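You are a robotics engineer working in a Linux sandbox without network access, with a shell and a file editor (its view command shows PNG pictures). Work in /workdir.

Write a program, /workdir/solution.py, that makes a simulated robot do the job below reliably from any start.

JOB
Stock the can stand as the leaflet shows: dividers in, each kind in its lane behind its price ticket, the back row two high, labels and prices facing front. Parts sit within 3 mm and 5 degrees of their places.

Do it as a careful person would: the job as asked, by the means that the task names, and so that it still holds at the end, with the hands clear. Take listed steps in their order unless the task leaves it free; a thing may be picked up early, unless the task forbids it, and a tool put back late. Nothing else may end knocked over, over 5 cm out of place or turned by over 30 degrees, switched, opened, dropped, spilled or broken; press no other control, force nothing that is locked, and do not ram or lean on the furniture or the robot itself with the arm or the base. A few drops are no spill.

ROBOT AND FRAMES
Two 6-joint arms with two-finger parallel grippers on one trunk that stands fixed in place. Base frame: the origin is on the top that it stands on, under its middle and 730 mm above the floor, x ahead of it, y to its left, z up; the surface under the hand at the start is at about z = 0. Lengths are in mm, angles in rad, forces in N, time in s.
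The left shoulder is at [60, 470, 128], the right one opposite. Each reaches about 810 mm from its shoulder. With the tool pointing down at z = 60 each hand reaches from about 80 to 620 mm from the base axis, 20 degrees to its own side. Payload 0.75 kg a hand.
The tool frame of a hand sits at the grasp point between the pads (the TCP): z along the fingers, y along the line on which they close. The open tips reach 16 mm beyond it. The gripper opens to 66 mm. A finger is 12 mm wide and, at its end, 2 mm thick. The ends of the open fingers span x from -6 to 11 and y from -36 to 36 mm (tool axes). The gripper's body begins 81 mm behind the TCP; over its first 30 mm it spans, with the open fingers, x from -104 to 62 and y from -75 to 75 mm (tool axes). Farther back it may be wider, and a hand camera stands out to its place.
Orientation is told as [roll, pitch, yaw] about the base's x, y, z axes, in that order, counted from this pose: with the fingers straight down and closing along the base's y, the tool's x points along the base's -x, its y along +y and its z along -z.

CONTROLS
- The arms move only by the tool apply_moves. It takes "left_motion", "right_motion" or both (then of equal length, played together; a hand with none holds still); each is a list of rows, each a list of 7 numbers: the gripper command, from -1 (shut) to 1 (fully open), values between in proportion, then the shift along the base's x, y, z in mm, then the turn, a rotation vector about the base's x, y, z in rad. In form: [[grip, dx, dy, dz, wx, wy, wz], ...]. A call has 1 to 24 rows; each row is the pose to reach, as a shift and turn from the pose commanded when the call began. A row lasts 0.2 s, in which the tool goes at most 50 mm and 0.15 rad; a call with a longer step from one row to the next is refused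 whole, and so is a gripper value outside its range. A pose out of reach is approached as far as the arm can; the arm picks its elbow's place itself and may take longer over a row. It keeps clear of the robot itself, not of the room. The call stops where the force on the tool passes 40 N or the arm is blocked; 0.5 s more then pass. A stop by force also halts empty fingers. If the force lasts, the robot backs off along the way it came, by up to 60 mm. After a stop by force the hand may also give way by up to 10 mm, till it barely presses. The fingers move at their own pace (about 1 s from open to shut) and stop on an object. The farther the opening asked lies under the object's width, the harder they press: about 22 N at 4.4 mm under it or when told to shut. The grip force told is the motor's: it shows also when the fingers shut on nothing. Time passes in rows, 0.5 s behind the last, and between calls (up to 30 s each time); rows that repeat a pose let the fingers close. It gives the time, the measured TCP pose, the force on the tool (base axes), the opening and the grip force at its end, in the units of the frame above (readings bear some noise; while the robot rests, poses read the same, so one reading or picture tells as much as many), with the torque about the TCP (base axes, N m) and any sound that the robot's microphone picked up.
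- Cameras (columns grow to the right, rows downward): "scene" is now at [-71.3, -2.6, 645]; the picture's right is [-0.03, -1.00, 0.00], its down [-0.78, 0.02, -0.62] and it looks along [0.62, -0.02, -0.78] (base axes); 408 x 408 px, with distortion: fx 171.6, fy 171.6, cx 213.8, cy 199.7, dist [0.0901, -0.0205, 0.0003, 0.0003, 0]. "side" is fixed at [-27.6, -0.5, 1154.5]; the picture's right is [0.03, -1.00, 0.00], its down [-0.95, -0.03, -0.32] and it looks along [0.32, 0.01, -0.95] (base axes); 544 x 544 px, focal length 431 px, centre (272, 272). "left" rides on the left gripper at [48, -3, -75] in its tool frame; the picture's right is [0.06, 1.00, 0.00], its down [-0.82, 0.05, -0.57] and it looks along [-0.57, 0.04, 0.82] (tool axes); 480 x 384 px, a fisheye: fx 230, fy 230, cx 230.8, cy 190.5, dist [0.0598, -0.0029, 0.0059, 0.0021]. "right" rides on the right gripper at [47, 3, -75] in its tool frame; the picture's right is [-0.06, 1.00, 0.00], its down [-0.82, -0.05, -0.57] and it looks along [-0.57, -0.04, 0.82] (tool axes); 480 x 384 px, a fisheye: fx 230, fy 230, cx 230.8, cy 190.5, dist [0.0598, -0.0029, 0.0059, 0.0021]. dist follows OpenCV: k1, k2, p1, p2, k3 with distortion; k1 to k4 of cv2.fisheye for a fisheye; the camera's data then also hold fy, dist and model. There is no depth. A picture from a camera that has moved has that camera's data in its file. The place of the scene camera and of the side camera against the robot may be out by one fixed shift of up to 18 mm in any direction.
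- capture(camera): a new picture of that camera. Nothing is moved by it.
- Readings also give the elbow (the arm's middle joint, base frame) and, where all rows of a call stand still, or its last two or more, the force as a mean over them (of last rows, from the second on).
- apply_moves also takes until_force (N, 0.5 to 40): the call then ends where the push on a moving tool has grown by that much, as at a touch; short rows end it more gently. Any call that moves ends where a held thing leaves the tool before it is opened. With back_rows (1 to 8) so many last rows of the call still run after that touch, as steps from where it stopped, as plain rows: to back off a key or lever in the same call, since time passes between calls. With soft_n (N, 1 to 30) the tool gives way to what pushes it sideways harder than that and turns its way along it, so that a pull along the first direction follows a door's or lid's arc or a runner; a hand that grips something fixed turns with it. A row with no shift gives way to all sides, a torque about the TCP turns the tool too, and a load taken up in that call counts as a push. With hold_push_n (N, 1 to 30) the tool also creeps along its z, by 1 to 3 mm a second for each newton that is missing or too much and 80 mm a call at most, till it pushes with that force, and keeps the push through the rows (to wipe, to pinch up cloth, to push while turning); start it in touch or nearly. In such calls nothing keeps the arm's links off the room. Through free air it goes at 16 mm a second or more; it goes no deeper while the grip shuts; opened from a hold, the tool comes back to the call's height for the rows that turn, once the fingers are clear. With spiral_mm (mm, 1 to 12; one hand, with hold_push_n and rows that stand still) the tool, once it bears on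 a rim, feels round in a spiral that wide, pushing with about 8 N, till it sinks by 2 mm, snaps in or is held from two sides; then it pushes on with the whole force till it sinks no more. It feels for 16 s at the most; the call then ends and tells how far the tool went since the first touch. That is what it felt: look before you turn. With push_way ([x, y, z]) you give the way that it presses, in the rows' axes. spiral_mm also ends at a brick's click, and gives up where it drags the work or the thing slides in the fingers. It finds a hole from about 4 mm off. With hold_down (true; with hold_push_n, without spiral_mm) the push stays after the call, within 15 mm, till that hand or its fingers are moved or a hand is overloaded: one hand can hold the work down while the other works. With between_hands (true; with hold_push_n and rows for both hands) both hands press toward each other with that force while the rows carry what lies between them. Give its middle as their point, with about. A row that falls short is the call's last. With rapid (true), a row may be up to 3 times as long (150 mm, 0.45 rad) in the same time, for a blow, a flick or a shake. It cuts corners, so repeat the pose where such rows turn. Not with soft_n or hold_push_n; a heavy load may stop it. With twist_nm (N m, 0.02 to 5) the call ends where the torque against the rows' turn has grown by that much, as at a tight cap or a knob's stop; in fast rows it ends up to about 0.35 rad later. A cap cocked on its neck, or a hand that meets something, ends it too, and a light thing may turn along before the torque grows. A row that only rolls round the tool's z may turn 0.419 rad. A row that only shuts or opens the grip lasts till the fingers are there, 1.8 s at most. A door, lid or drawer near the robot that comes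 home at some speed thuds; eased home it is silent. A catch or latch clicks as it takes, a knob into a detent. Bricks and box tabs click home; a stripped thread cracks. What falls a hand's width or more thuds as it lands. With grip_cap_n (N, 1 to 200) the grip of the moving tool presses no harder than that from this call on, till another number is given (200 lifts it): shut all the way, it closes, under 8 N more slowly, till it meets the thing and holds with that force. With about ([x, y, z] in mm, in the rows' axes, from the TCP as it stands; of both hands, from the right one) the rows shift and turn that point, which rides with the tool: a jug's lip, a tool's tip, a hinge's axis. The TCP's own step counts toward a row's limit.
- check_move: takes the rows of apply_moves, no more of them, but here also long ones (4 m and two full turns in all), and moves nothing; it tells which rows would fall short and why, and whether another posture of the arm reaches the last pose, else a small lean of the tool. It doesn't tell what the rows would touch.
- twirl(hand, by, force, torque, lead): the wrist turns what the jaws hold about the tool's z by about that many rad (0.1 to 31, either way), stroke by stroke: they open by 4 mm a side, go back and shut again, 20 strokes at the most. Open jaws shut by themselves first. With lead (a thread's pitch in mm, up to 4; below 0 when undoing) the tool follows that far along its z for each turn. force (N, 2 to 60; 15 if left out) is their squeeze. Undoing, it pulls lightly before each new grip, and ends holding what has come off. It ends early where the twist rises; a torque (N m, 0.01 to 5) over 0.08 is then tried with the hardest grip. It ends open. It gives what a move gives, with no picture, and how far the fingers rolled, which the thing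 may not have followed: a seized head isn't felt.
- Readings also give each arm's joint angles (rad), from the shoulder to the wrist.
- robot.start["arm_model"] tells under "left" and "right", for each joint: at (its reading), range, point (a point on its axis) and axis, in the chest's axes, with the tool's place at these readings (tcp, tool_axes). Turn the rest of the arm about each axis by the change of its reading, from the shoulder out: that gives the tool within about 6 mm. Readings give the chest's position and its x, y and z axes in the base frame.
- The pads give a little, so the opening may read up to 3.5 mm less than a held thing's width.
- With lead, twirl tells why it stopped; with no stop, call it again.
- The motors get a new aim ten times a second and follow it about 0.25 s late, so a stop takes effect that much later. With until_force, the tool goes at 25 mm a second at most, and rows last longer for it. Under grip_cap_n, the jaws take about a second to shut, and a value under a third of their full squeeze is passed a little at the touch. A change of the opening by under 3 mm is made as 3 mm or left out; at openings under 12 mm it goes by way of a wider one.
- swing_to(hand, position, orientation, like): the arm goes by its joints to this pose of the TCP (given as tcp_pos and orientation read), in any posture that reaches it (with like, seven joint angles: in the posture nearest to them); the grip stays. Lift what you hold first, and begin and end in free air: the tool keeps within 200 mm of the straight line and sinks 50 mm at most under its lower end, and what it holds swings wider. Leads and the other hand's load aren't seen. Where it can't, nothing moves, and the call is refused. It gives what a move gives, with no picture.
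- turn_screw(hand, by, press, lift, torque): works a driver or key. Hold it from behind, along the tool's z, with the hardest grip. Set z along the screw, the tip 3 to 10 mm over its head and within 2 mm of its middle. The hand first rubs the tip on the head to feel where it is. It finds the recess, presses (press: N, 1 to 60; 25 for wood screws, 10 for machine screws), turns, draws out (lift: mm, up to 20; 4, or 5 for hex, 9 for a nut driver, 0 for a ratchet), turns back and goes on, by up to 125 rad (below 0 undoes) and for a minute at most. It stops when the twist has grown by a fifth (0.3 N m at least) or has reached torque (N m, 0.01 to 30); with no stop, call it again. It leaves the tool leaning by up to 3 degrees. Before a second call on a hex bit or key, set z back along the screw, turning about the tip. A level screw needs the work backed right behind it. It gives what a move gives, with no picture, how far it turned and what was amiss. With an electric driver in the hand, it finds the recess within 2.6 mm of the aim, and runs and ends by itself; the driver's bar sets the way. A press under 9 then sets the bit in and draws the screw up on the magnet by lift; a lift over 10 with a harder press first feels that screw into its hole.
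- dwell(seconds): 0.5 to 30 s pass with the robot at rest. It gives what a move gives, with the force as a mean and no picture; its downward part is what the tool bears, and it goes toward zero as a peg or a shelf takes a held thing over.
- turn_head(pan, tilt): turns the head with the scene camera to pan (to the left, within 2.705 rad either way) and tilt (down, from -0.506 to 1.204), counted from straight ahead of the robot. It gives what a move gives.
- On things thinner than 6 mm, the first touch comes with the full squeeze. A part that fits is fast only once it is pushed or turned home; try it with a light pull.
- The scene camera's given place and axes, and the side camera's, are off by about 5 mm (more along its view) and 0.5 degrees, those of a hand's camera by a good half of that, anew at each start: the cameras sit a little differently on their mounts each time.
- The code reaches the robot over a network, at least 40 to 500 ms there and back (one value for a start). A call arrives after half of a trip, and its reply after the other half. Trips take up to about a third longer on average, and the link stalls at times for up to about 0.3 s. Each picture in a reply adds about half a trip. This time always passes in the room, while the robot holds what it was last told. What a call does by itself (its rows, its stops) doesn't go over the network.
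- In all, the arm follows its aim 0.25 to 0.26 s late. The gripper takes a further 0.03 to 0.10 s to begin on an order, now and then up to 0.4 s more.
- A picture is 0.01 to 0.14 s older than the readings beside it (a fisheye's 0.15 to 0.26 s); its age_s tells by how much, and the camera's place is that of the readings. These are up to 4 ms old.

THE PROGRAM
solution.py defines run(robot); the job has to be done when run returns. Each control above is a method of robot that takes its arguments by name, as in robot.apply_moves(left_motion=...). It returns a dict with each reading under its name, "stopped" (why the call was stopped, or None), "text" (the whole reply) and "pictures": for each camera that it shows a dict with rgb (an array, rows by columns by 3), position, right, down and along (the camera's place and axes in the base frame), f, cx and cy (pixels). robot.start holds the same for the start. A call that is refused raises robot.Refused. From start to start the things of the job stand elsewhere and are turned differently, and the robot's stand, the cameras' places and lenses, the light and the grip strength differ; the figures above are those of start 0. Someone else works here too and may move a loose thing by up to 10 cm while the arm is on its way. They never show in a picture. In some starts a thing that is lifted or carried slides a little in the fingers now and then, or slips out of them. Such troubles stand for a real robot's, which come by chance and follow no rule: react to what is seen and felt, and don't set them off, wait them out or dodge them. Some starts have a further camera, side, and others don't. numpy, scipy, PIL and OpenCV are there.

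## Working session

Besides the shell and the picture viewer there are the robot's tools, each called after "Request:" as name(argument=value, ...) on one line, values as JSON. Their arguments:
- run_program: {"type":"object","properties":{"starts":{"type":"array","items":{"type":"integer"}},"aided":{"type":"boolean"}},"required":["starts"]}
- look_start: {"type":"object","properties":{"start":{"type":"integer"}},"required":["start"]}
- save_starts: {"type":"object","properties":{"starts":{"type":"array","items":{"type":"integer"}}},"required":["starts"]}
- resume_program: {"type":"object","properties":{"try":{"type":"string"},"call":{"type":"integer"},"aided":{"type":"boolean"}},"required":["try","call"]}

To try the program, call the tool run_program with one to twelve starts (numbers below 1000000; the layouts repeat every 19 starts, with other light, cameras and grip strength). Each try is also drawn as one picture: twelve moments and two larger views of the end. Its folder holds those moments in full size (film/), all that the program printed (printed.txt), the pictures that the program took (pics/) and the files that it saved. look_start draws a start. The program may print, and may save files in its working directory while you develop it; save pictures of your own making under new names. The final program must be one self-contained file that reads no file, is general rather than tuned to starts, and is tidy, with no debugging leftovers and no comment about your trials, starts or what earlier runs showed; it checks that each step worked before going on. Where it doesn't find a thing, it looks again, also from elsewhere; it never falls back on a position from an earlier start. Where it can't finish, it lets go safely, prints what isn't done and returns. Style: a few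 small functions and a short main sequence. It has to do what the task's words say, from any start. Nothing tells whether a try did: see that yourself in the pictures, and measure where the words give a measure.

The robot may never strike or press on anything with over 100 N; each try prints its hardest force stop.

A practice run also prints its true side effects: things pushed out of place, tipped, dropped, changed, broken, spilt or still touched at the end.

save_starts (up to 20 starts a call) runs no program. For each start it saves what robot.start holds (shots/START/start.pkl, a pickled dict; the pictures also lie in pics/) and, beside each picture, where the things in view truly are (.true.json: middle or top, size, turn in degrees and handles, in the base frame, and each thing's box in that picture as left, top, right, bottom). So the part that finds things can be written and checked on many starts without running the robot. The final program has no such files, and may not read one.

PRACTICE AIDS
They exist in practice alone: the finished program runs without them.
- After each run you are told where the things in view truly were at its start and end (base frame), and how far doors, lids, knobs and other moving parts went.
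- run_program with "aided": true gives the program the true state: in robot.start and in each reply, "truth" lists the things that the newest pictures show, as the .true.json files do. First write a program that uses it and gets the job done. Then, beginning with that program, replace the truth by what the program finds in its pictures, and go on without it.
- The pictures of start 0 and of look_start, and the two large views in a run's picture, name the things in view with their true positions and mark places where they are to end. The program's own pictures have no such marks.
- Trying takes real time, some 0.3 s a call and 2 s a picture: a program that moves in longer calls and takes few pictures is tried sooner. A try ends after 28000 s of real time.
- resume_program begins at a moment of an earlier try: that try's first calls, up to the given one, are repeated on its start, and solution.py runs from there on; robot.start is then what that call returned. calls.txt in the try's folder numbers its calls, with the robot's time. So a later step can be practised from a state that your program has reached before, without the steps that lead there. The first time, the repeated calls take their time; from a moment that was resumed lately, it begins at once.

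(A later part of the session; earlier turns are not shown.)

```bash
cd /workdir && cat src/10_geometry.py src/20_shapes.py src/30_vision.py
```

```text
"""Stocks the can stand: dividers, price tickets, back row, front row, top row.

All places are given in the stand's frame: the origin is on the table under the middle of the
stand's front, x points to its back, y to the robot's left, z up. A part's frame has its origin
in the middle of its foot and lies parallel to the stand's when the part is in its place.
"""
import collections
import functools
import itertools

import cv2
import numpy as np
from scipy.linalg import block_diag
from scipy.spatial import ConvexHull
from scipy.spatial.transform import Rotation

DEG = np.pi / 180


# ---------------------------------------------------------------- poses

def pose(shift=(0, 0, 0), turn=(0, 0, 0)):
    """A 4 x 4 pose from a shift and a rotation vector."""
    T = np.eye(4)
    T[:3, :3] = cv2.Rodrigues(np.array(turn, float))[0]
    T[:3, 3] = shift
    return T


def flat(x, y, z=0.0, yaw=0.0):
    return pose((x, y, z), (0, 0, yaw))


def frame(origin, axes):
    """The pose with this origin and these (rounded) axes."""
    u, _, v = np.linalg.svd(np.array(axes, float).T)
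    T = pose(origin)
    T[:3, :3] = u @ v
    return T


def inv(T):
    back = np.eye(4)
    back[:3, :3] = T[:3, :3].T
    back[:3, 3] = -T[:3, :3].T @ T[:3, 3]
    return back


def carry(T, points):
    return np.asarray(points, float) @ T[:3, :3].T + T[:3, 3]


def six(T):
    """A pose as shift and rotation vector."""
    return np.concatenate([T[:3, 3], Rotation.from_matrix(T[:3, :3]).as_rotvec()])


def gap(A, B):
    """The shift and turn that lead from pose A to pose B, in the outer frame's axes."""
    return np.concatenate([B[:3, 3] - A[:3, 3], six(B @ inv(A))[3:]])


def moved(T, step):
    """Pose T shifted, and turned about its own origin, in the outer frame's axes."""
    step = np.concatenate([step, np.zeros(6 - len(step))])
    return pose(T[:3, 3] + step[:3], step[3:]) @ pose(-T[:3, 3]) @ T


def yaw_of(T):
    return np.arctan2(T[1, 0] - T[0, 1], T[0, 0] + T[1, 1])


def wrap(angle):
    return (angle + np.pi) % (2 * np.pi) - np.pi


def doubt(shift, turn, about=np.eye(4)):
    """Covariance of a pose from deviations (mm, degrees) along the axes of the frame 'about'."""
    R = about[:3, :3]
    lever = np.block([[R, np.cross(about[:3, 3], R.T).T], [np.zeros((3, 3)), R]])
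    sigma = np.concatenate([np.broadcast_to(shift, 3), np.broadcast_to(turn, 3) * DEG])
    return lever @ np.diag(sigma ** 2) @ lever.T


DOWN = np.diag([-1.0, 1.0, -1.0, 1.0])


def hand_pose(point, heading, tilt):
    """Fingertips at a point, pointing down and tilted toward the heading; they close across it."""
    return flat(*point, heading) @ pose(turn=(0, -tilt, 0)) @ DOWN


def heading_of(tips):
    return np.arctan2(tips[1, 1], tips[0, 1]) - np.pi / 2


def lean_of(T):
    """The angle between a pose's z axis and the vertical."""
    return np.arccos(min(1.0, abs(T[2, 2])))


def apart(A, B):
    """The distance between two poses, seen from above."""
    return np.linalg.norm(A[:2, 3] - B[:2, 3])


def raised(T, height):
    return moved(T, (0, 0, height))


def between(A, B, pace):
    """Poses on the straight way from A to B, about 'pace' mm apart."""
    step = gap(A, B)
    count = int(max(np.linalg.norm(step[:3]) / pace, np.linalg.norm(step[3:]) / 0.12)) + 1
    return [moved(A, step * (i + 1) / count) for i in range(count)]

# ---------------------------------------------------------------- shapes of the things

PITCH, LIP_BACK, RAIL_FRONT, RAIL_BACK, WALL_FRONT, WALL_BACK = 68.2, 20.3, 82.4, 100.3, 162.6, 174.9
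LIP_TOP, FRONT_FLOOR, RAIL_TOP, BACK_FLOOR, WALL_TOP = 27.1, 17.4, 60.6, 52.9, 100.1
INNER, OUTER, TICKET_SLOT = 132.7, 142.0, 10.2
CAN_RADIUS, CAN_HEIGHT, CAN_FOOT, TICKET_HEIGHT = 26.5, 88.0, 4.0, 40.0
LABEL_RADIUS, LABEL_LOW, LABEL_HIGH = 26.1, 4.1, 83.6
TURNS = np.arange(-180, 180) * DEG
DIVIDER_SIDE = [(-70, 0), (70, 0), (70, 90), (24.5, 90), (-70, 40)]


class Shape:
    """Convex solids, and sample points on the edges that a camera sees of them."""

    def __init__(self, name=""):
        self.name, self.solids, self.lifted, self.plain, self.vivid = name, [], self, False, False
        self.samples, self.shell, self.core = np.zeros((0, 3, 3)), np.zeros((0, 3)), np.zeros((0, 3))

    def solid(self, corners, step=9.0):
        hull = ConvexHull(np.array(corners, float))
        self.solids.append(np.unique(hull.equations.round(6), axis=0))
        for i, j in {tuple(sorted(pair)) for face in hull.simplices for pair in itertools.combinations(face, 2)}:
            a, b = hull.points[[i, j]]
            self.shell = np.concatenate([self.shell, np.linspace(a, b, int(np.linalg.norm(b - a) / step) + 2)])
        self.shell = self.shell[np.unique((self.shell / 3).round(), axis=0, return_index=True)[1]]
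        self.middle = (self.shell.min(0) + self.shell.max(0)) / 2
        self.radius = np.linalg.norm(self.shell - self.middle, axis=1).max()

    def prism(self, side, y0, y1):
        self.solid([(x, y, z) for x, z in side for y in (y0, y1)])

    def box(self, x0, x1, y0, y1, top):
        self.prism([(x0, 0), (x1, 0), (x1, top), (x0, top)], y0, y1)

    def line(self, *corners, dark=(0, 0, 0), step=4.0, weight=1):
        """Adds edges; 'dark' points to their darker side where that is known."""
        for a, b in itertools.pairwise(np.array(corners, float)):
            length = np.linalg.norm(b - a)
            shares = np.linspace(0, 1, max(1, int(length / step)) + 2)[1:-1]
            rows = [(a + share * (b - a), (b - a) / length * step * weight, dark) for share in shares]
            self.samples = np.concatenate([self.samples, rows])

    def edges(self, eye):
        """The samples (point, step along the edge, darker side) in view; a plain shape shows only its outline."""
        points = self.samples[:, 0]
        return self.samples[~self.hides(eye, points + self.plain * (points - eye), -0.1 if self.plain else -0.3)]

    def skin(self, eye):
        """Points at which the shape shows its colour."""
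        return self.core

    def distance(self, points):
        """About how far the points lie outside the shape; negative within it."""
        return np.min([(planes[:, :3] @ points.T + planes[:, 3:]).max(0) for planes in self.solids], 0)

    def hides(self, eye, points, grow):
        """Which points lie behind or within the shape, grown by some mm, as seen from the eye."""
        hit, rays, to_middle = np.zeros(len(points), bool), points - eye, self.middle - eye
        share = np.clip(rays @ to_middle / (rays ** 2).sum(1), 0, 1)
        near = ((share[:, None] * rays - to_middle) ** 2).sum(1) < (self.radius + 3) ** 2
        for planes in self.solids if near.any() else []:
            rate = planes[:, :3] @ rays[near].T
            rate[np.abs(rate) < 1e-9] = 1e-9
            reach = (grow - planes[:, 3] - planes[:, :3] @ eye)[:, None] / rate
            enter = np.where(rate < 0, reach, 0).max(0, initial=0)
            hit[near] |= enter < np.where(rate > 0, reach, 1).min(0, initial=1)
        return hit


class CanShape(Shape):
    """A can: its outline depends on where it is seen from, and its label's ends are told by their vivid side."""

    def __init__(self):
        super().__init__("can")
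        self.solid(np.concatenate([self.ring(TURNS[::24], z, CAN_RADIUS)[:, 0] for z in (0, CAN_HEIGHT)]), 30.0)
        self.heart, self.girth, self.vivid = (0, 0, 55), 27.0, True

    @staticmethod
    def ring(angles, z, radius=LABEL_RADIUS, label=0):
        c, s, z, o = np.broadcast_arrays(np.cos(angles), np.sin(angles), z, 0.0)
        return np.array([radius * c, radius * s, z, -2 * s, 2 * c, o, o, o, o + label]).T.reshape(-1, 3, 3)

    def skin(self, eye):
        half = np.arccos(min(1.0, 1.5 * CAN_RADIUS / np.hypot(eye[0], eye[1])))
        turns = np.arctan2(eye[1], eye[0]) + np.arange(-half, half, 0.15)
        return np.concatenate([self.ring(turns, z)[:, 0] for z in (40, 59, 63, 79)])

    def edges(self, eye):
        facing = np.arctan2(eye[1], eye[0])
        half = np.arccos(min(1.0, CAN_RADIUS / np.hypot(eye[0], eye[1])))
        turns = np.linspace(-np.pi, np.pi, 80, endpoint=False)
        front = np.abs(turns) < half - 0.15
        parts = [self.ring(facing + turns[front], z, label=side) for z, side in ((LABEL_LOW, 1), (LABEL_HIGH, -1))]
        rim = np.abs(turns) > half if eye[2] > CAN_HEIGHT else front
        parts.append(self.ring(facing + turns[rim], CAN_HEIGHT - 0.5, CAN_RADIUS))
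        for side in (-half, half) if half > 0.3 else ():
            parts.append(self.ring(facing + side, np.arange(7, 80, 3.0)))
            parts[-1][:, 1] = (0, 0, 3)
        return np.concatenate(parts)


def stand_shape():
    shape = Shape()
    shape.box(0, LIP_BACK, -INNER, INNER, LIP_TOP)
    shape.box(WALL_FRONT, WALL_BACK, -INNER, INNER, WALL_TOP)
    for x, z in (0, 0), (0, LIP_TOP), (LIP_BACK, LIP_TOP), (WALL_FRONT, WALL_TOP), (WALL_BACK, WALL_TOP):
        shape.line((x, -INNER, z), (x, INNER, z))
    front = [(LIP_BACK, FRONT_FLOOR), (RAIL_FRONT, FRONT_FLOOR), (RAIL_FRONT, RAIL_TOP), (RAIL_BACK, RAIL_TOP)]
    back = [(RAIL_BACK, BACK_FLOOR), (WALL_FRONT, BACK_FLOOR)]
    for lane in range(4):
        middle = (1.5 - lane) * PITCH
        right, left = middle - PITCH / 2 + 3.35, middle + PITCH / 2 - 3.35
        for (x0, top), (x1, _) in front[:2], front[2:], back:
            shape.box(x0, x1, right, left, top)
        for x, z in front[1:] + back[1:]:
            shape.line((x, right, z), (x, left, z))
        for y, slot in (right, -int(lane < 3)), (left, int(lane > 0)):
            for steps in front, back:
                shape.line(*[(x, y, z) for x, z in steps], dark=(0, slot, 0))
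        for side in -1, 1:
            x, y = TICKET_SLOT + 1.8 * side, middle + 25.9 * side
            shape.line((x, middle - 25.9, LIP_TOP), (x, middle + 25.9, LIP_TOP), dark=(-side, 0, 0))
            shape.line((TICKET_SLOT - 2, y, LIP_TOP), (TICKET_SLOT + 2, y, LIP_TOP), dark=(0, -side, 0))
    wall = [(0.3, 0), (WALL_BACK, 0), (WALL_BACK, WALL_TOP), (129.5, WALL_TOP), (0.3, 45.6)]
    inside = [(WALL_FRONT, BACK_FLOOR), (WALL_FRONT, WALL_TOP)] + wall[3:] + [(0.3, LIP_TOP)]
    for side in -1, 1:
        shape.prism(wall, side * INNER, side * OUTER)
        shape.line(*[(x, side * OUTER, z) for x, z in wall + wall[:1]])
        shape.line(*[(x, side * INNER, z) for x, z in inside])
    return shape


def divider_shape():
    shape = Shape("divider")
    shape.prism(DIVIDER_SIDE, -3, 3)
    shape.core = np.array([(x, 0, z) for x in range(-60, 61, 12) for z in range(30, min(86, 71 + x // 2), 10)], float)
    shape.heart, shape.girth = (0, 0, 60), 4.0
    for y in -3, 3:
        shape.line(*[(x, y, z) for x, z in [(45, 0)] + DIVIDER_SIDE[1:] + [(-70, 0), (-45, 0)]], step=2.5)
    for x, z in DIVIDER_SIDE[0], DIVIDER_SIDE[2]:
        shape.line((x, -2, z), (x, 2, z), step=1.0, weight=4)
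    return shape


def ticket_shape(hidden=13):
    """A ticket whose foot is hidden in a slot; 'lifted' is the same without that."""
    shape = Shape("ticket")
    shape.box(-1.5, 1.5, -25, 25, TICKET_HEIGHT)
    shape.core = np.array([(0, y, z) for y in range(-22, 23, 4) for z in range(18, 39, 5)], float)
    shape.heart, shape.girth = (0, 0, 30), 6.0
    for x in -1.5, 1.5:
        shape.line((x, -25, hidden), (x, -25, TICKET_HEIGHT), (x, 25, TICKET_HEIGHT), (x, 25, hidden), step=2.0)
    for y, z in itertools.product((-25, 25), [TICKET_HEIGHT] if hidden else [0, TICKET_HEIGHT]):
        shape.line((-1, y, z), (1, y, z), step=0.6, weight=5 if hidden else 12)
    if hidden:
        shape.lifted, shape.plain = ticket_shape(0), True
    return shape


@functools.cache
def finger_shape(opening):
    """Both fingers in the fingertips' frame: z along them, y as they close, x toward the camera."""
    shape = Shape()
    wedge = [(x, y, 0) for x in (-4.8, 4.8) for y in (0, 2.3)]
    wedge += [(x, y, z) for x, z, outer in ((15.5, -53, 25), (9, -69, 30), (-30, -69, 30)) for y in (6.7, outer)]
    root = [(15, -53), (23, -59), (25, -67), (21, -77), (17, -100), (-31, -100), (-31, -69)]
    for side in -1, 1:
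        put = np.diag([1.0, side, 1.0, 1.0]) @ pose((0, opening / 2, 0))
        shape.solid(carry(put, wedge))
        shape.solid(carry(put, [(x, y, z) for x, z in root for y in (6.5, 33)]))
        shape.line(*carry(put, [(-30, 6.9, -68.7), (-4.8, -0.1, 0), (4.8, -0.1, 0)]), step=1.5)
        shape.line(*carry(put, [(4.8, 2.3, 0), (12.9, 19.25, -39.75)]), step=1.5)
    shape.edges = lambda eye: shape.samples
    return shape


def body_shape():
    """The gripper's body and its camera, in the fingertips' frame."""
    shape = Shape()
    for xs, ys, zs in ((-107, 59), (-75, 75), (-96, -130)), ((30, 60), (-24, 24), (-83, -130)):
        shape.solid(list(itertools.product(xs, ys, zs)), 25.0)
    return shape


def hand_points(opening):
    return np.concatenate([finger_shape(opening).shell, BODY.shell])


def bounds_shape():
    """Room that the hands keep out of: the leaflets behind the work and the neighbouring job on its left."""
    shape = Shape()
    for foot, y0, y1 in (198, -200, 200), (222, 270, 800):
        shape.solid([(foot + x, y, z) for x, z in ((0, 0), (210, 420), (210, 0)) for y in (y0, y1)], 500.0)
    shape.solid([(x, y, z) for x in (-80, 180) for y, z in ((540, 0), (540, 145), (620, 215), (800, 215), (800, 0))], 500.0)
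    return shape


BODY, BOUNDS = body_shape(), bounds_shape()
STAND, DIVIDER, TICKET, CAN = stand_shape(), divider_shape(), ticket_shape(), CanShape()


# ---------------------------------------------------------------- fitting shapes to pictures

class View:
    """A picture, its lens, its camera's pose, and the things known to stand in the way."""

    def __init__(self, picture):
        self.rgb = picture["rgb"]
        self.told = frame(picture["position"], [picture["right"], picture["down"], picture["along"]])
        self.pose = self.told
        self.fisheye = picture.get("model") == "fisheye"
        self.dist = np.concatenate([picture.get("dist", []), np.zeros(4)])
        self.focal = np.array([picture["f"], picture.get("fy", picture["f"])])
        self.centre = np.array([picture["cx"], picture["cy"]]) - 0.5
        smooth = cv2.GaussianBlur(self.rgb.astype(np.float32), (0, 0), 0.7)
        self.hsv = cv2.split(cv2.cvtColor(smooth / 255, cv2.COLOR_RGB2HSV))
        log = np.log(smooth + 40)
        red, green, blue = log.transpose(2, 0, 1)
        self.tones = np.dstack([log.mean(2), 0.7 * (red - green), 0.7 * (blue - (red + green) / 2)])
        self.in_hand, self.around, self.edge_maps = [], [], {}

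    def pixels(self, T, points):
        """Where points of the frame T show."""
        local = (inv(self.pose) @ T).astype(np.float32)
        x, y, z = local[:3, :3] @ np.float32(points).reshape(-1, 3).T + local[:3, 3:]
        off, k = np.sqrt(x * x + y * y) + 1e-6, self.dist.tolist()
        t = np.arctan2(off, z) if self.fisheye else np.minimum(off / np.maximum(z, 1e-3), 1.9)
        tt = t * t
        bent = t / off * (1 + tt * (k[0] + tt * (k[1] + self.fisheye * tt * (k[2] + tt * k[3]))))
        return (np.stack([x * bent, y * bent], -1) * self.focal + self.centre).reshape(*np.shape(points)[:-1], 2)

    def inside(self, uv):
        framed = np.all((uv > 4) & (uv < np.array(self.rgb.shape[1::-1]) - 5), -1)
        return framed & (np.linalg.norm(uv - self.centre, axis=-1) < (250 if self.fisheye else 999))

    def eye(self, T):
        return (inv(T) @ self.pose)[:3, 3]

    def shows(self, T, points, but=None):
        """Which points of the frame T are in the picture and not hidden by anything known."""
        seen = self.inside(self.pixels(T, points))
        blocks = self.around + [(key, shape, self.pose @ P, grow) for key, shape, P, grow in self.in_hand]
        for key, shape, P, grow in blocks:
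            if key is not but:
                seen[seen] = ~shape.hides(self.eye(P), carry(inv(P) @ T, points[seen]), grow)
        return seen

    def edge_map(self, blur):
        """Strength of the edges across each of eight directions, less its local level."""
        if blur not in self.edge_maps:
            gx, gy = (cv2.Sobel(self.tones, cv2.CV_32F, i, 1 - i, scale=1 / 8) for i in (1, 0))
            maps = []
            for c, s in [(float(np.cos(a)), float(np.sin(a))) for a in np.arange(8) * np.pi / 8]:
                across, along = ((gx * c + gy * s) ** 2).sum(2), ((gy * c - gx * s) ** 2).sum(2)
                strength = np.maximum(across - 2 * along, 0) / (across + 0.03 ** 2)
                maps.append(cv2.GaussianBlur(strength, (0, 0), blur) - cv2.GaussianBlur(strength, (0, 0), 3 * blur + 1))
            self.edge_maps[blur] = np.array(maps)
        return self.edge_maps[blur]


def sample(image, uv):
    uv = uv.astype(np.float32)
    return cv2.remap(image, uv[..., 0], uv[..., 1], cv2.INTER_LINEAR, borderMode=cv2.BORDER_REPLICATE)


def outline(view, shape, T, but):
    """The shape's visible edge samples: points, pixels, unit normals, darker side, weight."""
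    samples = shape.edges(view.eye(T))
    points, along, dark = samples[view.shows(T, samples[:, 0], but)].transpose(1, 0, 2)
    uv = view.pixels(T, points)
    tangent = (view.pixels(T, points + 0.1 * along) - uv) * 10
    length = np.linalg.norm(tangent, axis=1) + 1e-9
    normal = tangent[:, ::-1] * (-1, 1) / length[:, None]
    darker = np.sign(((view.pixels(T, points + dark) - uv) * normal).sum(1).round(3))
    return points, uv, normal, darker, np.minimum(length / 4, 1)


def edge_peaks(view, uv, normal, darker, reach, vivid):
    """Offsets, strengths and darker sides of the picture's edges along each normal."""
    steps = np.arange(-reach - 2, reach + 3.0)
    line = uv[:, None] + steps[:, None] * normal[:, None]
    profile = sum(sample(view.tones, line + k * normal[:, None, ::-1] * (1, -1)) for k in (-1.5, 0, 1.5)) / 3
    slope = (profile[:, 2:] - profile[:, :-2]) / 2
    depth = np.hypot(profile[..., 1], profile[..., 2]) if vivid else -profile[..., 0]
    signed = np.maximum(darker[:, None] * (depth[:, 2:] - depth[:, :-2]) / 2, 0)
    rise = np.where(darker[:, None] == 0, np.linalg.norm(slope, axis=2), signed)
    a, b, c = rise[:, :-2], rise[:, 1:-1], rise[:, 2:]
    peak = (b > a) & (b >= c)
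    offset = steps[2:-2] + peak * 0.5 * (a - c) / np.minimum(a - 2 * b + c, -1e-9)
    return offset, peak * b ** 2 / (b ** 2 + 0.03 ** 2), -np.tanh(slope[:, 1:-1, 0] / 0.15)


class Fit:
    """A shape's pose in a picture, the share of its outline found there, and how firmly that fixes it."""

    def __init__(self, T, support=0.0, amount=0.0, firmness=np.zeros((6, 6))):
        self.pose, self.support, self.amount, self.firmness = T, support, amount, firmness


def refine(view, shape, start, prior, spread, but, reaches):
    """Draws the shape's outline onto the nearest edges of the picture, weighed against the prior pose.

    Bright things look a little larger than they are; that glow is fitted as a seventh unknown.
    """
    T, pull = start, block_diag(np.linalg.inv(spread), 1 / 0.4 ** 2)
    for reach in reaches:
        points, uv, normal, darker, weight = outline(view, shape, T, but)
        if len(points) < 8:
            return Fit(start)
        offset, strength, glow = edge_peaks(view, uv, normal, darker, reach, shape.vivid)
        flow = np.stack([((view.pixels(T @ pose(e[:3], e[3:]), points) - uv) * normal).sum(1) / e.sum()
                         for e in np.diag([0.2] * 3 + [0.002] * 3)], 1)
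        away, step = np.append(six(inv(prior) @ T), -0.15), np.append(np.zeros(6), 0.15)
        for width in np.geomspace(reach / 2, max(reach / 6, 0.6), 6):
            match = strength * np.exp(-0.5 * ((offset - glow * step[6] - (flow @ step[:6])[:, None]) / width) ** 2)
            found = match.sum(1) + 1e-9
            trust = weight * found / (found + 0.15) / (2 * width) ** 2
            rows = np.column_stack([flow, (match * glow).sum(1) / found])
            normals = rows.T @ (rows * trust[:, None])
            step = np.linalg.solve(normals + pull, rows.T @ (trust * (match * offset).sum(1) / found) - pull @ away)
        T = T @ pose(step[:3], step[3:6])
    firmness = normals[:6, :6] - np.outer(normals[6, :6], normals[6, :6]) / (normals + pull)[6, 6]
    return Fit(T, np.minimum(found, 1) @ weight / weight.sum(), weight.sum(), firmness)


def edge_scores(view, shape, T, steps, but, blur):
    """How well the shape's outline meets edges after each of many small steps (shift, turn) from T."""
    points, _, normal, _, weight = outline(view, shape, T, but)
    if weight.sum() < 4:
        return np.zeros(len(steps))
    some = np.searchsorted(np.cumsum(weight), np.linspace(0.01, 0.99, min(90, len(points))) * weight.sum())
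    way = np.round(np.arctan2(normal[some, 1], normal[some, 0]) * 8 / np.pi).astype(int) % 8
    turns = Rotation.from_rotvec(steps[:, 3:]).as_matrix()
    uv = view.pixels(T, points[some] @ turns.transpose(0, 2, 1) + steps[:, None, :3])
    u, v = np.clip(uv.round().astype(int), 0, np.array(view.rgb.shape[1::-1]) - 1).transpose(2, 0, 1)
    return view.edge_map(blur)[way, v, u].mean(1)


def locate(view, shape, prior, spread, but=None, draws=0):
    """The best fit of a shape near a prior pose; with draws, that many poses of the spread are tried first."""
    starts = [prior]
    if draws:
        steps = np.random.default_rng(0).multivariate_normal(np.zeros(6), spread, draws)
        best = np.argsort(-edge_scores(view, shape, prior, steps, but, 2.0 if view.fisheye else 1.0))[:6]
        starts += [prior @ pose(step[:3], step[3:]) for step in steps[best]]
    reaches = (8, 4, 3) if view.fisheye else (3, 2)
    fits = [refine(view, shape, start, prior, spread, but, reaches) for start in starts]
    return max(fits, key=lambda fit: fit.support - 0.002 * oddness(prior, fit.pose, spread))


def relocate(view, shape, prior, spread, wide, but, good=0.55):
    """Fits a shape near its prior pose; where that is not good, also much farther from it."""
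    fit = locate(view, shape, prior, spread, but, draws=600)
    if fit.support < good:
        far = locate(view, shape, prior, wide, but, draws=6000)
        if far.support > max(0.42, fit.support + 0.1):
            return far
    return fit


def oddness(prior, T, spread):
    away = six(inv(prior) @ T)
    return away @ np.linalg.solve(spread, away)
```

```bash
cd /workdir && cat src/35_finding.py src/37_labels.py src/40_arm.py; cut -c1-150 src/36_inks.py | head -14
```

```text
# ---------------------------------------------------------------- finding the parts

HUES = {"red": (-14, 14, 0.4), "yellow": (39, 64, 0.55), "green": (78, 140, 0.36), "blue": (198, 240, 0.25)}


def tinted(view, colour):
    """Which pixels of the picture have this colour."""
    hue, saturation, value = view.hsv
    if colour == "white":
        return (saturation < 0.2) & (value > 0.2)
    low, high, least = HUES[colour]
    return ((hue - low) % 360 < high - low) & (saturation > least) & (value > 0.07)


def tint_counts(view, shape, colour, T, but=None):
    """At how many of its visible points a thing at T shows this colour, and how many are visible."""
    points = shape.skin(view.eye(T))
    u, v = view.pixels(T, points[view.shows(T, points, but)]).round().astype(int).T
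    return np.array([tinted(view, colour)[v, u].sum(), len(u)])


def coloured_cells(views, shape, colour, rest):
    """The cells of the table over which the pictures agree in showing this colour."""
    hearts = np.mgrid[-260:380:6, -640:560:6, 0:1].reshape(3, -1).T + (0, 0, carry(rest, shape.heart)[2])
    hearts, yes, no = hearts[BOUNDS.distance(hearts) > 15], 0, 0
    for view in views:
        off = cv2.distanceTransform(np.uint8(~tinted(view, colour)), cv2.DIST_L2, 3)
        distance = np.linalg.norm(hearts - view.pose[:3, 3], axis=1)
        seen = view.shows(np.eye(4), hearts) & (distance < 480)
        near = sample(off, view.pixels(np.eye(4), hearts)[None])[0] * distance / view.focal[0] < shape.girth
        yes, no = yes + (seen & near), no + (seen & ~near)
    return np.unique((hearts[(yes >= 2) & (3 * no <= yes), :2] / 30).round(), axis=0) * 30


def rough_poses(views, shape, colour, rest, yaws):
    """Poses, best first, at which a thing that rests like this meets the edges of the pictures."""
    turns = [0.0] if len(yaws) == 1 else np.arange(-6, 7, 3) * DEG
    steps = np.array([(x, y, 0, 0, 0, w) for x in range(-15, 16, 3) for y in range(-15, 16, 3) for w in turns])
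    found = []
    for cell, yaw in itertools.product(coloured_cells(views, shape, colour, rest), yaws):
        T = flat(*cell, 0, yaw) @ pose(-carry(rest, shape.heart) * (1, 1, 0)) @ rest
        own = (steps.reshape(-1, 3) @ T[:3, :3]).reshape(-1, 6)
        scores = np.mean([edge_scores(view, shape, T, own, None, 2.0) for view in nearest(views, T, 3)], 0)
        found.append((scores.max(), moved(T, steps[scores.argmax()])))
    return [T for score, T in sorted(found, key=lambda one: -one[0]) if score > 0.015]


def nearest(views, T, count):
    """The pictures taken nearest to a place from the robot's side of it."""
    return sorted(views, key=lambda view: np.linalg.norm(view.pose[:2, 3] + (110, 0) - T[:2, 3]))[:count]


def judge(views, shape, colour, T):
    """Fits a thing near T in the pictures: its pose, and how well outline and colour bear it out."""
    upright = pose(turn=six(inv(T))[3:])
    spread = doubt((2.5, 2.5, 1.0), (0.5, 0.5, 0.1 if shape is CAN else 2.5), upright)
    fits = [locate(view, shape, T, spread) for view in views]
    firmness = sum(fit.firmness for fit in fits) + np.linalg.inv(spread)
    step = np.linalg.solve(firmness, sum(fit.firmness @ six(inv(T) @ fit.pose) for fit in fits))
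    T = T @ pose(step[:3], step[3:])
    fits = [locate(view, shape, T, spread / 25) for view in views]
    support = sum(fit.support * fit.amount for fit in fits) / (sum(fit.amount for fit in fits) + 10)
    hits, count = sum(tint_counts(view, shape, colour, T) for view in views)
    return support * min(1.0, hits / (count + 5) / 0.6), T


class Part:
    def __init__(self, shape, colour, T):
        self.shape, self.colour, self.pose = shape, colour, T
        self.placed = self.missing = False

    def __str__(self):
        return f"{self.colour} {self.shape.name}"


def overlaps(views, shape, T):
    """Whether a thing at T would lie within something that the pictures are known to show."""
    points = carry(T, shape.shell * 0.8 + 0.2 * np.array(shape.heart))
    return any(other.distance(carry(inv(P), points)).min() < (0 if other is STAND else 5) for _, other, P, _ in views[0].around)


def find_parts(views, wanted, rests, hints):
    """Up to so many parts of each shape and colour; the surest come first and hide what is behind them."""
    hints = hints + [(shape, colour, T) for (shape, colour), count in wanted.items() if count
                     for rest, yaws in rests(shape) for T in spaced(rough_poses(views, shape, colour, rest, yaws), 8 + 5 * count)]
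    parts, wanted = [], dict(wanted)
    for least in 0.5, 0.42, 0.36:
        hints = [hint for hint in hints if wanted[hint[:2]] and not overlaps(views, hint[0], hint[2])]
        judged = [(*judge(nearest(views, T, 4), shape, colour, T), shape, colour) for shape, colour, T in hints]
        for score, T, shape, colour in sorted(judged, key=lambda one: -one[0]):
            if score > least and wanted[shape, colour] and not overlaps(views, shape, T):
                parts.append(Part(shape, colour, T))
                parts[-1].score = score
                wanted[shape, colour] -= 1
                for view in views:
                    view.around = view.around + [(parts[-1], shape, T, 1.0)]
    return parts


def spaced(poses, count):
    """The first poses of a list that lie apart from each other."""
    kept = []
    for T in poses:
        if len(kept) < count and all(np.linalg.norm(T[:3, 3] - U[:3, 3]) > 9 for U in kept):
            kept.append(T)
    return kept


def standing(shape):
    """How a part stands in its tray or rack: its pose over the origin, and the turns to try."""
    return [(flat(0, 0, 4), [0.0])] if shape is CAN else [(flat(0, 0, 7), np.arange(-45, 46, 15) * DEG)]
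BANDS = (68, 77), (46, 55), (22, 34)
BLANK_BAND = 60, 64
NEARBY = np.exp(-0.5 * (wrap(TURNS[:, None] - TURNS) / (20 * DEG)) ** 2)


def label_bands(view, T, but):
    """Brightness and paleness against the blank label, and their weights, by band and by degree around a can."""
    outward = -np.stack([np.cos(TURNS), np.sin(TURNS), 0 * TURNS], 1)
    levels, weights = [], []
    for low, high in BANDS + (BLANK_BAND,):
        points = outward * LABEL_RADIUS + np.linspace(low, high, 9)[:, None, None] * (0, 0, 1)
        sight = view.eye(T) - points[4]
        distance = np.linalg.norm(sight, axis=1)
        facing = np.maximum((sight * outward).sum(1) / distance - 0.2, 0)
        seen = view.shows(T, points[[0, -1]].reshape(-1, 3), but).reshape(2, -1).all(0)
        tones = sample(view.tones, view.pixels(T, points))
        levels.append([tones[..., 0].mean(0), np.hypot(tones[..., 1], tones[..., 2]).mean(0)])
        weights.append(seen * facing * (150 / distance) ** 2)
    bright, vivid = np.transpose(levels, (1, 0, 2))
    levels = np.vstack([bright[:-1] - bright[-1], 1 - vivid[:-1] / (vivid[-1] + 0.05)])
    return levels, np.vstack(weights[:-1] * 2) * (weights[-1] > 0)


def label_turn(views, part, T, expected=True):
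    """By how much a can is turned beyond the pose T; small turns are preferred where T is 'expected' to be right."""
    ink = np.array([np.interp(TURNS, TURNS[::3], list(map(int, row)), period=2 * np.pi) for row in LABELS[part.colour]])
    turned = np.array([np.roll(ink, shift, 1) for shift in range(-180, 180)])
    both, seen, known = np.zeros(360), 0.25, 1e-6
    for view in views:
        level, weight = label_bands(view, T, part)
        if weight.any():
            level, model = (x - np.tensordot(x * weight, NEARBY, 1) / (weight @ NEARBY + 1e-9) for x in (level, turned))
            both, seen = both + (weight * level * model).sum((1, 2)), seen + (weight * (level ** 2 + 0.0004)).sum()
            known = known + (weight * (model ** 2 + 0.05)).sum((1, 2))
    match = both / np.sqrt(seen * known) + 0.2 * expected * (np.abs(TURNS) < 10 * DEG)
    label_turn.match = match.max()
    return TURNS[match.argmax()] if match.max() > 0.56 or not expected else 0.0

# ---------------------------------------------------------------- the arms

JOINTS = [0, 1, 3, 4, 5, 6]
FINGERTIPS = pose((3.4, 0, 15))
OPEN, SHUT, WRIST, STRETCH = 66.0, 0.0, 200.0, 601.0


class Trouble(Exception):
    """A step did not work."""


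class Upset(Trouble):
    """Things are no longer as the step needs them, so that trying it again is of no use."""


class Arm:
    """One arm. Its readings are corrected by offsets that the pictures of the stand teach."""

    def __init__(self, robot, name, state, own):
        self.robot, self.name, self.state, self.own = robot, name, state, own
        model = robot.start["arm_model"][name]
        chest = frame(robot.start["chest position"], robot.start["chest axes"])
        self.q = self.zero = np.array(model["at"])[JOINTS]
        self.limits = np.array(model["range"])[JOINTS].T
        self.points = carry(chest, np.array(model["point"])[JOINTS])
        axes = np.array(model["axis"])[JOINTS] @ chest[:3, :3].T
        self.axes = axes / np.linalg.norm(axes, axis=1, keepdims=True)
        self.tool = chest @ frame(model["tcp"], model["tool_axes"])
        self.side = 1 if name == "left" else -1
        self.slack, self.bias, self.ease = 0.1, np.eye(4), True
        self.grip, self.held, self.hold, self.parked = OPEN, None, None, False
        self.told_mount = inv(self.read(robot.start)) @ View(robot.start["pictures"][name]).told
        self.aim = self.q + self.trail(self.q)[0]
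        self.mount = inv(FINGERTIPS) @ self.told_mount

    def chain(self, q):
        """The TCP's pose in the base frame at these joint angles, and its Jacobian."""
        T, points, axes = np.eye(4), [], []
        for point, axis, turn in zip(self.points, self.axes, q - self.zero):
            points.append(carry(T, point))
            axes.append(T[:3, :3] @ axis)
            joint = pose(point, axis * turn)
            joint[:3, 3] -= joint[:3, :3] @ point
            T = T @ joint
        T = T @ self.tool
        return T, np.vstack([np.cross(axes, T[:3, 3] - points).T, np.transpose(axes)])

    def solve(self, T, q):
        """The joint angles near q that bring the TCP nearest to a pose in the base frame."""
        scale = np.array([1, 1, 1, 200, 200, 200])
        for _ in range(30):
            now, jacobian = self.chain(q)
            miss, jacobian = gap(now, T) * scale, jacobian * scale[:, None]
            if np.abs(miss).max() < 0.02:
                break
            step = np.linalg.solve(jacobian.T @ jacobian + 25 * np.eye(6), jacobian.T @ miss)
            q = np.clip(q + step * min(1, 0.4 / np.abs(step).max()), *self.limits)
            q[2] = max(q[2], 0.22)
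        return q

    def read(self, reply):
        turn = Rotation.from_euler("xyz", reply[self.name + "_orientation"]).as_rotvec()
        T = pose(reply[self.name + "_tcp_pos"], turn) @ DOWN
        self.q = self.solve(T, np.array(reply[self.name + "_joint angles"])[JOINTS])
        self.opening = round(reply[self.name + "_opening"], 1)
        return T

    def offsets(self, state):
        """The base's pose, the joints' offsets and the fingertips' pose on the TCP."""
        own = state[self.own]
        return flat(state[0], state[1], 0, state[2]), own[:6], FINGERTIPS @ pose(own[6:9], own[9:])

    def modelled(self, state):
        base, joints, tips = self.offsets(state)
        return base @ self.chain(self.q + joints)[0] @ tips

    @property
    def tips(self):
        """The fingertips' true pose."""
        return self.modelled(self.state) @ self.bias

    @property
    def shoulder(self):
        return carry(self.offsets(self.state)[0], self.points[1])

    def wrist(self, tips):
        """The line from the shoulder to the wrist when the fingertips are at this pose."""
        return carry(tips, (0, 0, -WRIST - FINGERTIPS[2, 3])) - self.shoulder

    def joints_along(self, path):
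        """The joint readings at which the fingertips are at each pose of a path, short of a straight elbow."""
        base, joints, tips = self.offsets(self.state)
        goals = [self.q]
        for T in path:
            wrist = self.wrist(T)
            T = moved(T, wrist * min(0.0, STRETCH / np.linalg.norm(wrist) - 1))
            goals.append(self.solve(inv(base) @ T @ inv(tips @ self.bias), goals[-1] + joints) - joints)
        return goals[1:]

    def trail(self, q):
        """How far each joint trails its aim because of the arm's weight, and because of friction."""
        _, upper, lower, twist, wrist, _ = -self.chain(q)[1][2] / 500
        load = bool(self.held and self.held.shape is CAN)
        shoulder = 13.4 * lower + 18.7 * wrist - (31.5 + 3.1 * load) * upper - 3
        weight = 0, shoulder, -(8.6 + 4.3 * load) * lower - 4 * wrist, 12.3 * twist, 9.8 * wrist, 0
        friction = 2.7, max(6, 12 + (16.9 + 2.4 * load) * upper - 13.9 * lower), 7.7, 3.6, 4.5, 3.5
        return np.array([weight, friction]) / 1000

    def drive(self, goals, free=True):
        """Takes the joints through their goals; what they miss by corrects later moves, if the hand is 'free'."""
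        q, lead, aims = self.q, self.aim - self.q - self.trail(self.q)[0], []
        for goal in goals:
            weight, friction = self.trail(goal)
            share = np.clip((np.abs(goal - q) - 0.0003) / (0.2 * friction), 0, 1)
            q, lead = goal, lead + share * (np.sign(goal - q) * friction - lead)
            aims.append(q + weight + lead)
        self.command(aims + [aims[-1]] * 2 * self.ease + [q + weight + lead * (0, 1, 0, 0, 0, 0)] * self.ease)
        if free:
            self.aim = self.aim + 0.6 * np.clip(self.q - q, -self.slack, self.slack)
            self.slack = max(0.008, 0.7 * self.slack)

    def command(self, aims, rest=1):
        """Plays joint aims as rows."""
        poses = [self.chain(self.aim)[0]]
        for aim in aims:
            poses += between(poses[-1], self.chain(aim)[0], 48.0)
        poses += poses[-1:] * rest
        self.aim = aims[-1]
        for first in range(0, len(poses) - 1, 24):
            self.play([gap(poses[first], T) for T in poses[first + 1:first + 25]])

    def play(self, steps, **options):
        rows = [[self.grip / 33 - 1, *map(float, step)] for step in steps]
        reply = self.robot.apply_moves(**{self.name + "_motion": rows}, **options)
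        self.read(reply)
        stopped = reply["stopped"] or ""
        if stopped:
            self.aim, self.slack = self.q + self.trail(self.q)[0], 0.1
        if self.held and (self.opening < 1.0 or "left the tool" in stopped):
            self.lose()
        if stopped:
            raise Trouble(f"the {self.name} arm was {stopped}")

    def lose(self):
        part, self.held = self.held, None
        part.missing = True
        raise Upset(f"the {part} is not in the {self.name} hand")

    def glide(self, *goals, pace=30.0, free=True):
        """Moves the fingertips through poses along straight lines, and slows down toward the last."""
        path = [self.tips]
        for goal in goals:
            path += between(path[-1], goal, pace)
        path.insert(-1, moved(path[-2], 0.7 * gap(path[-2], path[-1])))
        self.drive(self.joints_along(path[1:]), free)

    def dip(self, depth, free=True):
        """Lowers the hand a little with the shoulder alone, so that it does not slide on what it meets."""
        self.drive([self.q + (0, -depth / self.chain(self.q)[1][2, 1], 0, 0, 0, 0)], free)

    def fine_step(self, point, shift, turn=0.0, depth=0.0):
        """The joint step that shifts and turns a frame of the hand with the wrist, and lowers it with the shoulder."""
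        base, joints, _ = self.offsets(self.state)
        tcp, jacobian = self.chain(self.q + joints)
        flow, axes = jacobian[:3].T @ base[:3, :3].T, jacobian[3:].T @ base[:3, :3].T
        flow = flow + np.cross(axes, (self.tips @ point - base @ tcp)[:3, 3])
        level, shoulder = np.vstack([flow[:, :2].T, axes[:, 2]]), -depth / flow[1, 2]
        return np.array([0, shoulder, 0, *np.linalg.solve(level[:, 3:], [*shift, turn] - shoulder * level[:, 1])])

    def nudge(self, shift, turn, point):
        self.drive([self.q + self.fine_step(point, shift, turn)])

    def feel(self, shift, sway, depth):
        """Shifts and lowers the part in the hand, and meanwhile takes it slowly along a swaying path."""
        shares = np.minimum(1, np.arange(1, len(sway) + 1) / 9)
        steps = [self.fine_step(self.hold, share * shift + aside, depth=share * depth) for share, aside in zip(shares, sway)]
        self.drive([self.q + step for step in steps], free=False)

    def settle(self, goal, within, point=np.eye(4)):
        """Corrects until the frame 'point' of the hand is about that near (mm) to the goal, seen from above."""
        far = 0
        for _ in range(7):
            miss = gap(self.tips @ point, goal)
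            far += np.linalg.norm(miss[:3]) > 7
            if far > 3:
                raise Trouble(f"the {self.name} hand does not get to where it is sent")
            if np.hypot(*miss[:2]) > 4.5 or abs(miss[2]) > 10 or np.hypot(*miss[3:5]) > 1.8 * DEG:
                self.glide(goal @ inv(point), pace=12.0)
            elif abs(miss[2]) > 3.5:
                self.dip(-0.8 * miss[2])
            elif np.hypot(*miss[:2]) > within or abs(miss[5]) > within * DEG:
                self.nudge(0.85 * miss[:2], miss[5], point)
            else:
                return

    def set_grip(self, opening):
        if opening != self.grip:
            self.grip = opening
            self.command([self.aim], rest=2 + int(abs(opening - self.opening) / 13))


# ---------------------------------------------------------------- reading which way a can's label faces

# Each label once around the can in steps of 3 degrees, its front in the middle:
# the brightness of its three bands (brand, name, picture), then their paleness.
LABELS = {
    "red": (
        "111111111111001111111111111111111111111111113545334434445445454444444345634531111111111110111111111111111111111111111111",
        "111111111111444455666621111111111111111111243344344444444434442344444345343354211211111111112222222222222221111111111101",
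        "111111111111555555555521111111111111111111211222222221111211222222222222222222111221122211223565422222222222222221100001",
        "111111111111233222222112211112111111111111113444444444444344444444344344434420111111111111111111111111111111111111111111",
        "111111111111888999998831110111101111111111244444444445545444542454455455454454311111111111112333333333333333333332222221",
        "111111111111778888887731100011101111111111111112211111111122221111111112222111111111111111113688888888888888888876543221",
```

```bash
cd /workdir && cat src/50_scene.py src/60_planning.py
```

```text
# ---------------------------------------------------------------- what is known of the scene

class Scene:
    """The robot, its calibration against the stand, and the parts as last seen."""

    def __init__(self, robot):
        self.robot, self.parts = robot, []
        self.state = np.zeros(27)
        one_arm = [0.5 * DEG] * 3 + [3 * DEG, 2 * DEG, 3 * DEG] + [1.2] * 3 + [0.3 * DEG] * 3
        self.spread = np.diag(np.array([14, 14, 1.5 * DEG] + one_arm * 2) ** 2)
        self.left = Arm(robot, "left", self.state, slice(3, 15))
        self.right = Arm(robot, "right", self.state, slice(15, 27))
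        self.arms = self.left, self.right

    def capture(self, camera):
        view = View(self.robot.capture(camera=camera)["pictures"][camera])
        view.around = [(STAND, STAND, np.eye(4), 0.5)]
        view.around += [(part, part.shape, part.pose, 1.0) for part in self.resting()]
        for arm in self.arms:
            if arm.held and arm.name != camera:
                view.around += [(arm, finger_shape(arm.opening), arm.tips, 2.0), (arm, BODY, arm.tips, 0.0)]
                view.around.append((arm.held, arm.held.shape, arm.tips @ arm.hold, 2.0))
        return view

    def other(self, arm):
        return self.right if arm is self.left else self.left

    def resting(self):
        return [part for part in self.parts if not part.missing and part not in (self.left.held, self.right.held)]

    def clearance(self, points, but=None):
        """How far these points stay from the table and from all that stands on it."""
        least = points[:, 2].min()
        things = [(STAND, np.eye(4)), (BOUNDS, np.eye(4))]
        for shape, T in things + [(part.shape, part.pose) for part in self.resting() if part is not but]:
            near = ((points - carry(T, shape.middle)) ** 2).sum(1) < (shape.radius + 20) ** 2
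            if near.any():
                least = min(least, shape.distance(carry(inv(T), points[near])).min())
        return least

    def look(self, arm, draws=0):
        """A picture from a hand; what it shows of the stand corrects the arm's calibration."""
        view = self.capture(arm.name)
        arm.q = arm.solve(view.told @ inv(arm.told_mount), arm.q)
        view.pose = arm.modelled(self.state) @ arm.mount
        view.in_hand = [(arm, finger_shape(arm.opening), inv(arm.mount), 1.5)]
        if arm.held:
            view.in_hand.append((arm.held, arm.held.shape, inv(arm.mount) @ arm.hold, 2.0))
        self.calibrate(arm, view, draws)
        arm.bias = inv(arm.modelled(self.state)) @ view.pose @ inv(arm.mount)
        return view

    def calibrate(self, arm, view, draws):
        """One step of a Kalman filter: the stand's pose in the picture against the expected one."""
        back, steps = inv(arm.modelled(self.state)), 0.01 * np.sqrt(np.diag(self.spread))
        slope = np.stack([-six(arm.modelled(self.state + step) @ back) / step.sum() for step in np.diag(steps)], 1)
        spread = slope @ self.spread @ slope.T + doubt(0.7, 0.2, view.pose)
        view.fit = fit = locate(view, STAND, np.eye(4), spread, STAND, draws)
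        view.sure = fit.amount > 40 and fit.support > 0.42 and oddness(np.eye(4), fit.pose, spread) < 60
        if view.sure:
            gain = self.spread @ slope.T
            self.state += gain @ np.linalg.solve(spread, six(fit.pose))
            self.spread -= gain @ np.linalg.solve(spread + np.linalg.inv(fit.firmness + 1e-6 * np.eye(6)), gain.T)
            view.pose = inv(fit.pose) @ view.pose


def find_stand(scene):
    """Finds the stand in the head camera's picture, and so the robot's place in the stand's frame."""
    for pan, tilt in (0, 0.95), (0.3, 0.8), (-0.3, 0.8):
        scene.robot.turn_head(pan=pan, tilt=tilt)
        view = scene.capture("scene")
        grid = np.array([(x, y, 0, 0, 0, 0) for x in range(-120, 121, 5) for y in range(-120, 121, 5)], float)
        starts = []
        for y, yaw in itertools.product((-120, 120), np.arange(-24, 25, 4) * DEG):
            scores = edge_scores(view, STAND, flat(320, y, 0, yaw), grid, STAND, 1.0)
            starts.append((scores.max(), flat(320, y, 0, yaw) @ pose(grid[scores.argmax(), :3])))
        starts = [T for _, T in sorted(starts, key=lambda start: -start[0])[:6]]
        fits = [locate(view, STAND, T, doubt(8, (0.6, 0.6, 4)), STAND) for T in starts]
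        fit = max(fits, key=lambda fit: fit.support)
        if fit.support > 0.4:
            base = inv(flat(*fit.pose[:2, 3], 0, yaw_of(fit.pose)))
            scene.state[:3] = *base[:2, 3], yaw_of(base)
            scene.head = inv(fit.pose)
            return
    raise Trouble("the stand was not found")


def calibrate_arm(scene, arm):
    """Learns the camera's mount from the fingers, and the joints' offsets from views of the stand."""
    sure, side = 0, arm.side
    for x, y, z, heading, tilt in (0, 130, 190, 35, 5), (10, 150, 170, 85, 10), (-10, 70, 160, 5, 20), (-40, 150, 230, 50, 0):
        travel(scene, arm, hand_pose((x, side * y, z), -side * heading * DEG, tilt * DEG))
        if not sure:
            view = scene.capture(arm.name)
            view.pose, view.around = arm.mount, []
            fit = locate(view, finger_shape(arm.opening), np.eye(4), doubt(3.5, 0.3, arm.mount), draws=1500)
            if fit.support < 0.6:
                continue
            arm.mount = inv(fit.pose) @ arm.mount
        sure += scene.look(arm, draws=6000).sure
        if sure == 3:
            return
    raise Trouble(f"the {arm.name} hand's camera did not make out the stand")


# ---------------------------------------------------------------- planning

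class Handling:
    """How a kind of part is held, looked at and carried."""

    def __init__(self, spot, headings, tilts, width, opening, peek, cruise):
        self.grasps = [(hand_pose(spot, heading * DEG, tilt * DEG), tilt / 25 + max(0, abs(heading) - 60) / 60)
                       for heading in headings for tilt in tilts]
        self.width, self.opening, self.peek, self.cruise = width, opening, peek, cruise


HANDLING = {
    DIVIDER: Handling((9, 0, 64), [0], (20, 30, 40, 50), width=6, opening=18, peek=(60, 45, 55), cruise=70),
    TICKET: Handling((0, 0, 20), (-90, 90), (0, 10, 20), width=3, opening=20, peek=(15, 40, 45), cruise=65),
    CAN: Handling((0, 0, 63), range(-165, 181, 15), (0, 10, 20, 28, 35), width=53, opening=62, peek=(60, 0, 47), cruise=112),
}


def in_stand(T):
    return -5 < T[0, 3] < WALL_BACK and abs(T[1, 3]) < OUTER


def stacked(T):
    return T[2, 3] > BACK_FLOOR + CAN_HEIGHT / 2


def strain(arm, tips):
    """How awkward a pose is for the arm; infinite where it cannot take it."""
    wrist = arm.wrist(tips)
    stretch, out = np.linalg.norm(wrist), np.hypot(*wrist[:2])
    roll = abs(wrap(heading_of(tips) - np.arctan2(wrist[1], wrist[0])))
    if stretch > STRETCH - 2 or out < 105 or roll > 145 * DEG:
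        return np.inf
    return (max(0, stretch - 530) / 35) ** 2 + (max(0, stretch - 570) / 8) ** 2 + max(0, 160 - out) / 30 + roll ** 2 / 6


def grasp_costs(scene, arm, part, T):
    """The cost of each grasp of a part that rests at T; on a stack a tilted hand sees more of the lower can."""
    handling, costs = HANDLING[part.shape], []
    for grasp, _ in handling.grasps:
        tips = T @ grasp
        cost = max(strain(arm, tips), strain(arm, raised(tips, max(25, handling.cruise - T[2, 3]))))
        if cost < np.inf:
            room = scene.clearance(carry(tips, hand_points(handling.opening)), part)
            cost += np.inf if room < 1.5 else max(0, 10 - room) ** 2 / 12
        costs.append(cost + stacked(T) * max(0, 28 - lean_of(grasp) / DEG) / 10)
    return np.array(costs)


def vacant(scene, part, places, room):
    return [T for T in places if all(apart(other.pose, T) > room for other in scene.parts if other is not part)]


def stopovers(scene, part):
    """Free places where a part can be put down for a new grip or for the other hand."""
    if part.shape is CAN:
        return vacant(scene, part, [flat(-75, y, 0, yaw * DEG) for y in (0, 80, -80) for yaw in range(-90, 91, 30)], 75)
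    return vacant(scene, part, [place for shape, _, place in layout() if shape is part.shape], 20)


def plan(scene, parts, goal):
    """The first leg of the easiest way to bring one of the parts to the goal: part, arm, grasp and target."""
    own = np.array([cost for _, cost in HANDLING[parts[0].shape].grasps])
    taking = {(part, arm): own + grasp_costs(scene, arm, part, part.pose) for part in parts for arm in scene.arms}
    giving = {arm: grasp_costs(scene, arm, parts[0], goal) for arm in scene.arms}
    legs = [(costs + giving[arm], part, arm, goal) for (part, arm), costs in taking.items()]
    if min(leg[0].min() for leg in legs) > 7:
        for stop in stopovers(scene, parts[0]):
            there = {arm: grasp_costs(scene, arm, parts[0], stop) for arm in scene.arms}
            onward = 3 + min((own + there[arm] + giving[arm]).min() for arm in scene.arms)
            legs += [(costs + there[arm] + onward, part, arm, stop) for (part, arm), costs in taking.items()]
    costs, part, arm, target = min(legs, key=lambda leg: leg[0].min())
    if costs.min() == np.inf:
        raise Trouble(f"no hand can bring a {part} to its place")
    return part, arm, HANDLING[part.shape].grasps[costs.argmin()][0], target


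def passable(scene, arm, corners, stretch):
    """Whether the hand and its load keep clear on a way, the more so the farther from its ends."""
    points = hand_points(OPEN if arm.grip == OPEN else arm.opening)
    if arm.held:
        points = np.concatenate([points, carry(arm.hold, arm.held.shape.shell)])
    for T in [T for A, B in itertools.pairwise(corners) for T in between(A, B, 15.0)]:
        out = min(apart(T, corners[0]), apart(T, corners[-1]))
        low = carry(raised(T, -min(10, 0.3 * out)), points)
        if np.linalg.norm(arm.wrist(T)) > stretch or low[:, 2].min() < min(45, out):
            return False
        if scene.clearance(low) < min(12, 2 + 0.15 * out):
            return False
    return True


def unwound(arm, A, B):
    """The corners from A on to B: a wide turn of the hand goes the way round that the wrist allows."""
    if abs(heading_of(B) - heading_of(A)) < 90 * DEG:
        return [B]
    middle = (A + B)[:3, 3] / 2
    ahead = np.arctan2(*(middle - arm.shoulder)[1::-1])
    heading = ahead + (wrap(heading_of(A) - ahead) + wrap(heading_of(B) - ahead)) / 2
    return [moved(A, (*(middle - A[:3, 3]), 0, 0, wrap(heading - heading_of(A)))), B]


def ways(arm, start, goal):
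    """Ways between two poses, the lowest first: straight across, or out and in by the stand's front."""
    for height in min(start[2, 3], goal[2, 3]) + np.arange(0, 260, 12):
        first, last = (raised(T, max(0, height - T[2, 3])) for T in (start, goal))
        yield [first] + unwound(arm, first, last)
        out, back = (moved(T, (in_stand(T) * min(0, 25 - T[0, 3]), 0, 0)) for T in (first, last))
        if apart(first, out) + apart(last, back) > 40 and apart(first, last) > 100:
            yield [first, out] + unwound(arm, out, back) + [last]


def route(scene, arm, goal):
    """Moves the hand to a pose by the lowest way that is clear, and without stretching the arm if it can."""
    arm.parked, start = False, arm.tips
    needed = max(np.linalg.norm(arm.wrist(T)) for T in (start, goal))
    for stretch in max(needed + 3, STRETCH - 15), STRETCH + 8:
        for corners in ways(arm, start, goal):
            if passable(scene, arm, corners, stretch):
                corners = [T for T, before in zip(corners + [goal], [start] + corners) if not np.allclose(T, before)]
                return arm.glide(*corners or [goal])
    raise Trouble(f"the {arm.name} hand has no clear way")


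def park(scene, arm):
    """Takes a hand up and back to its own side."""
    if not arm.parked:
        x, y, _ = arm.shoulder
        route(scene, arm, hand_pose((x + 190, y - arm.side * 110, 260), -arm.side * 20 * DEG, 0))
        arm.parked = True


def travel(scene, arm, goal):
    park(scene, scene.other(arm))
    route(scene, arm, goal)
```

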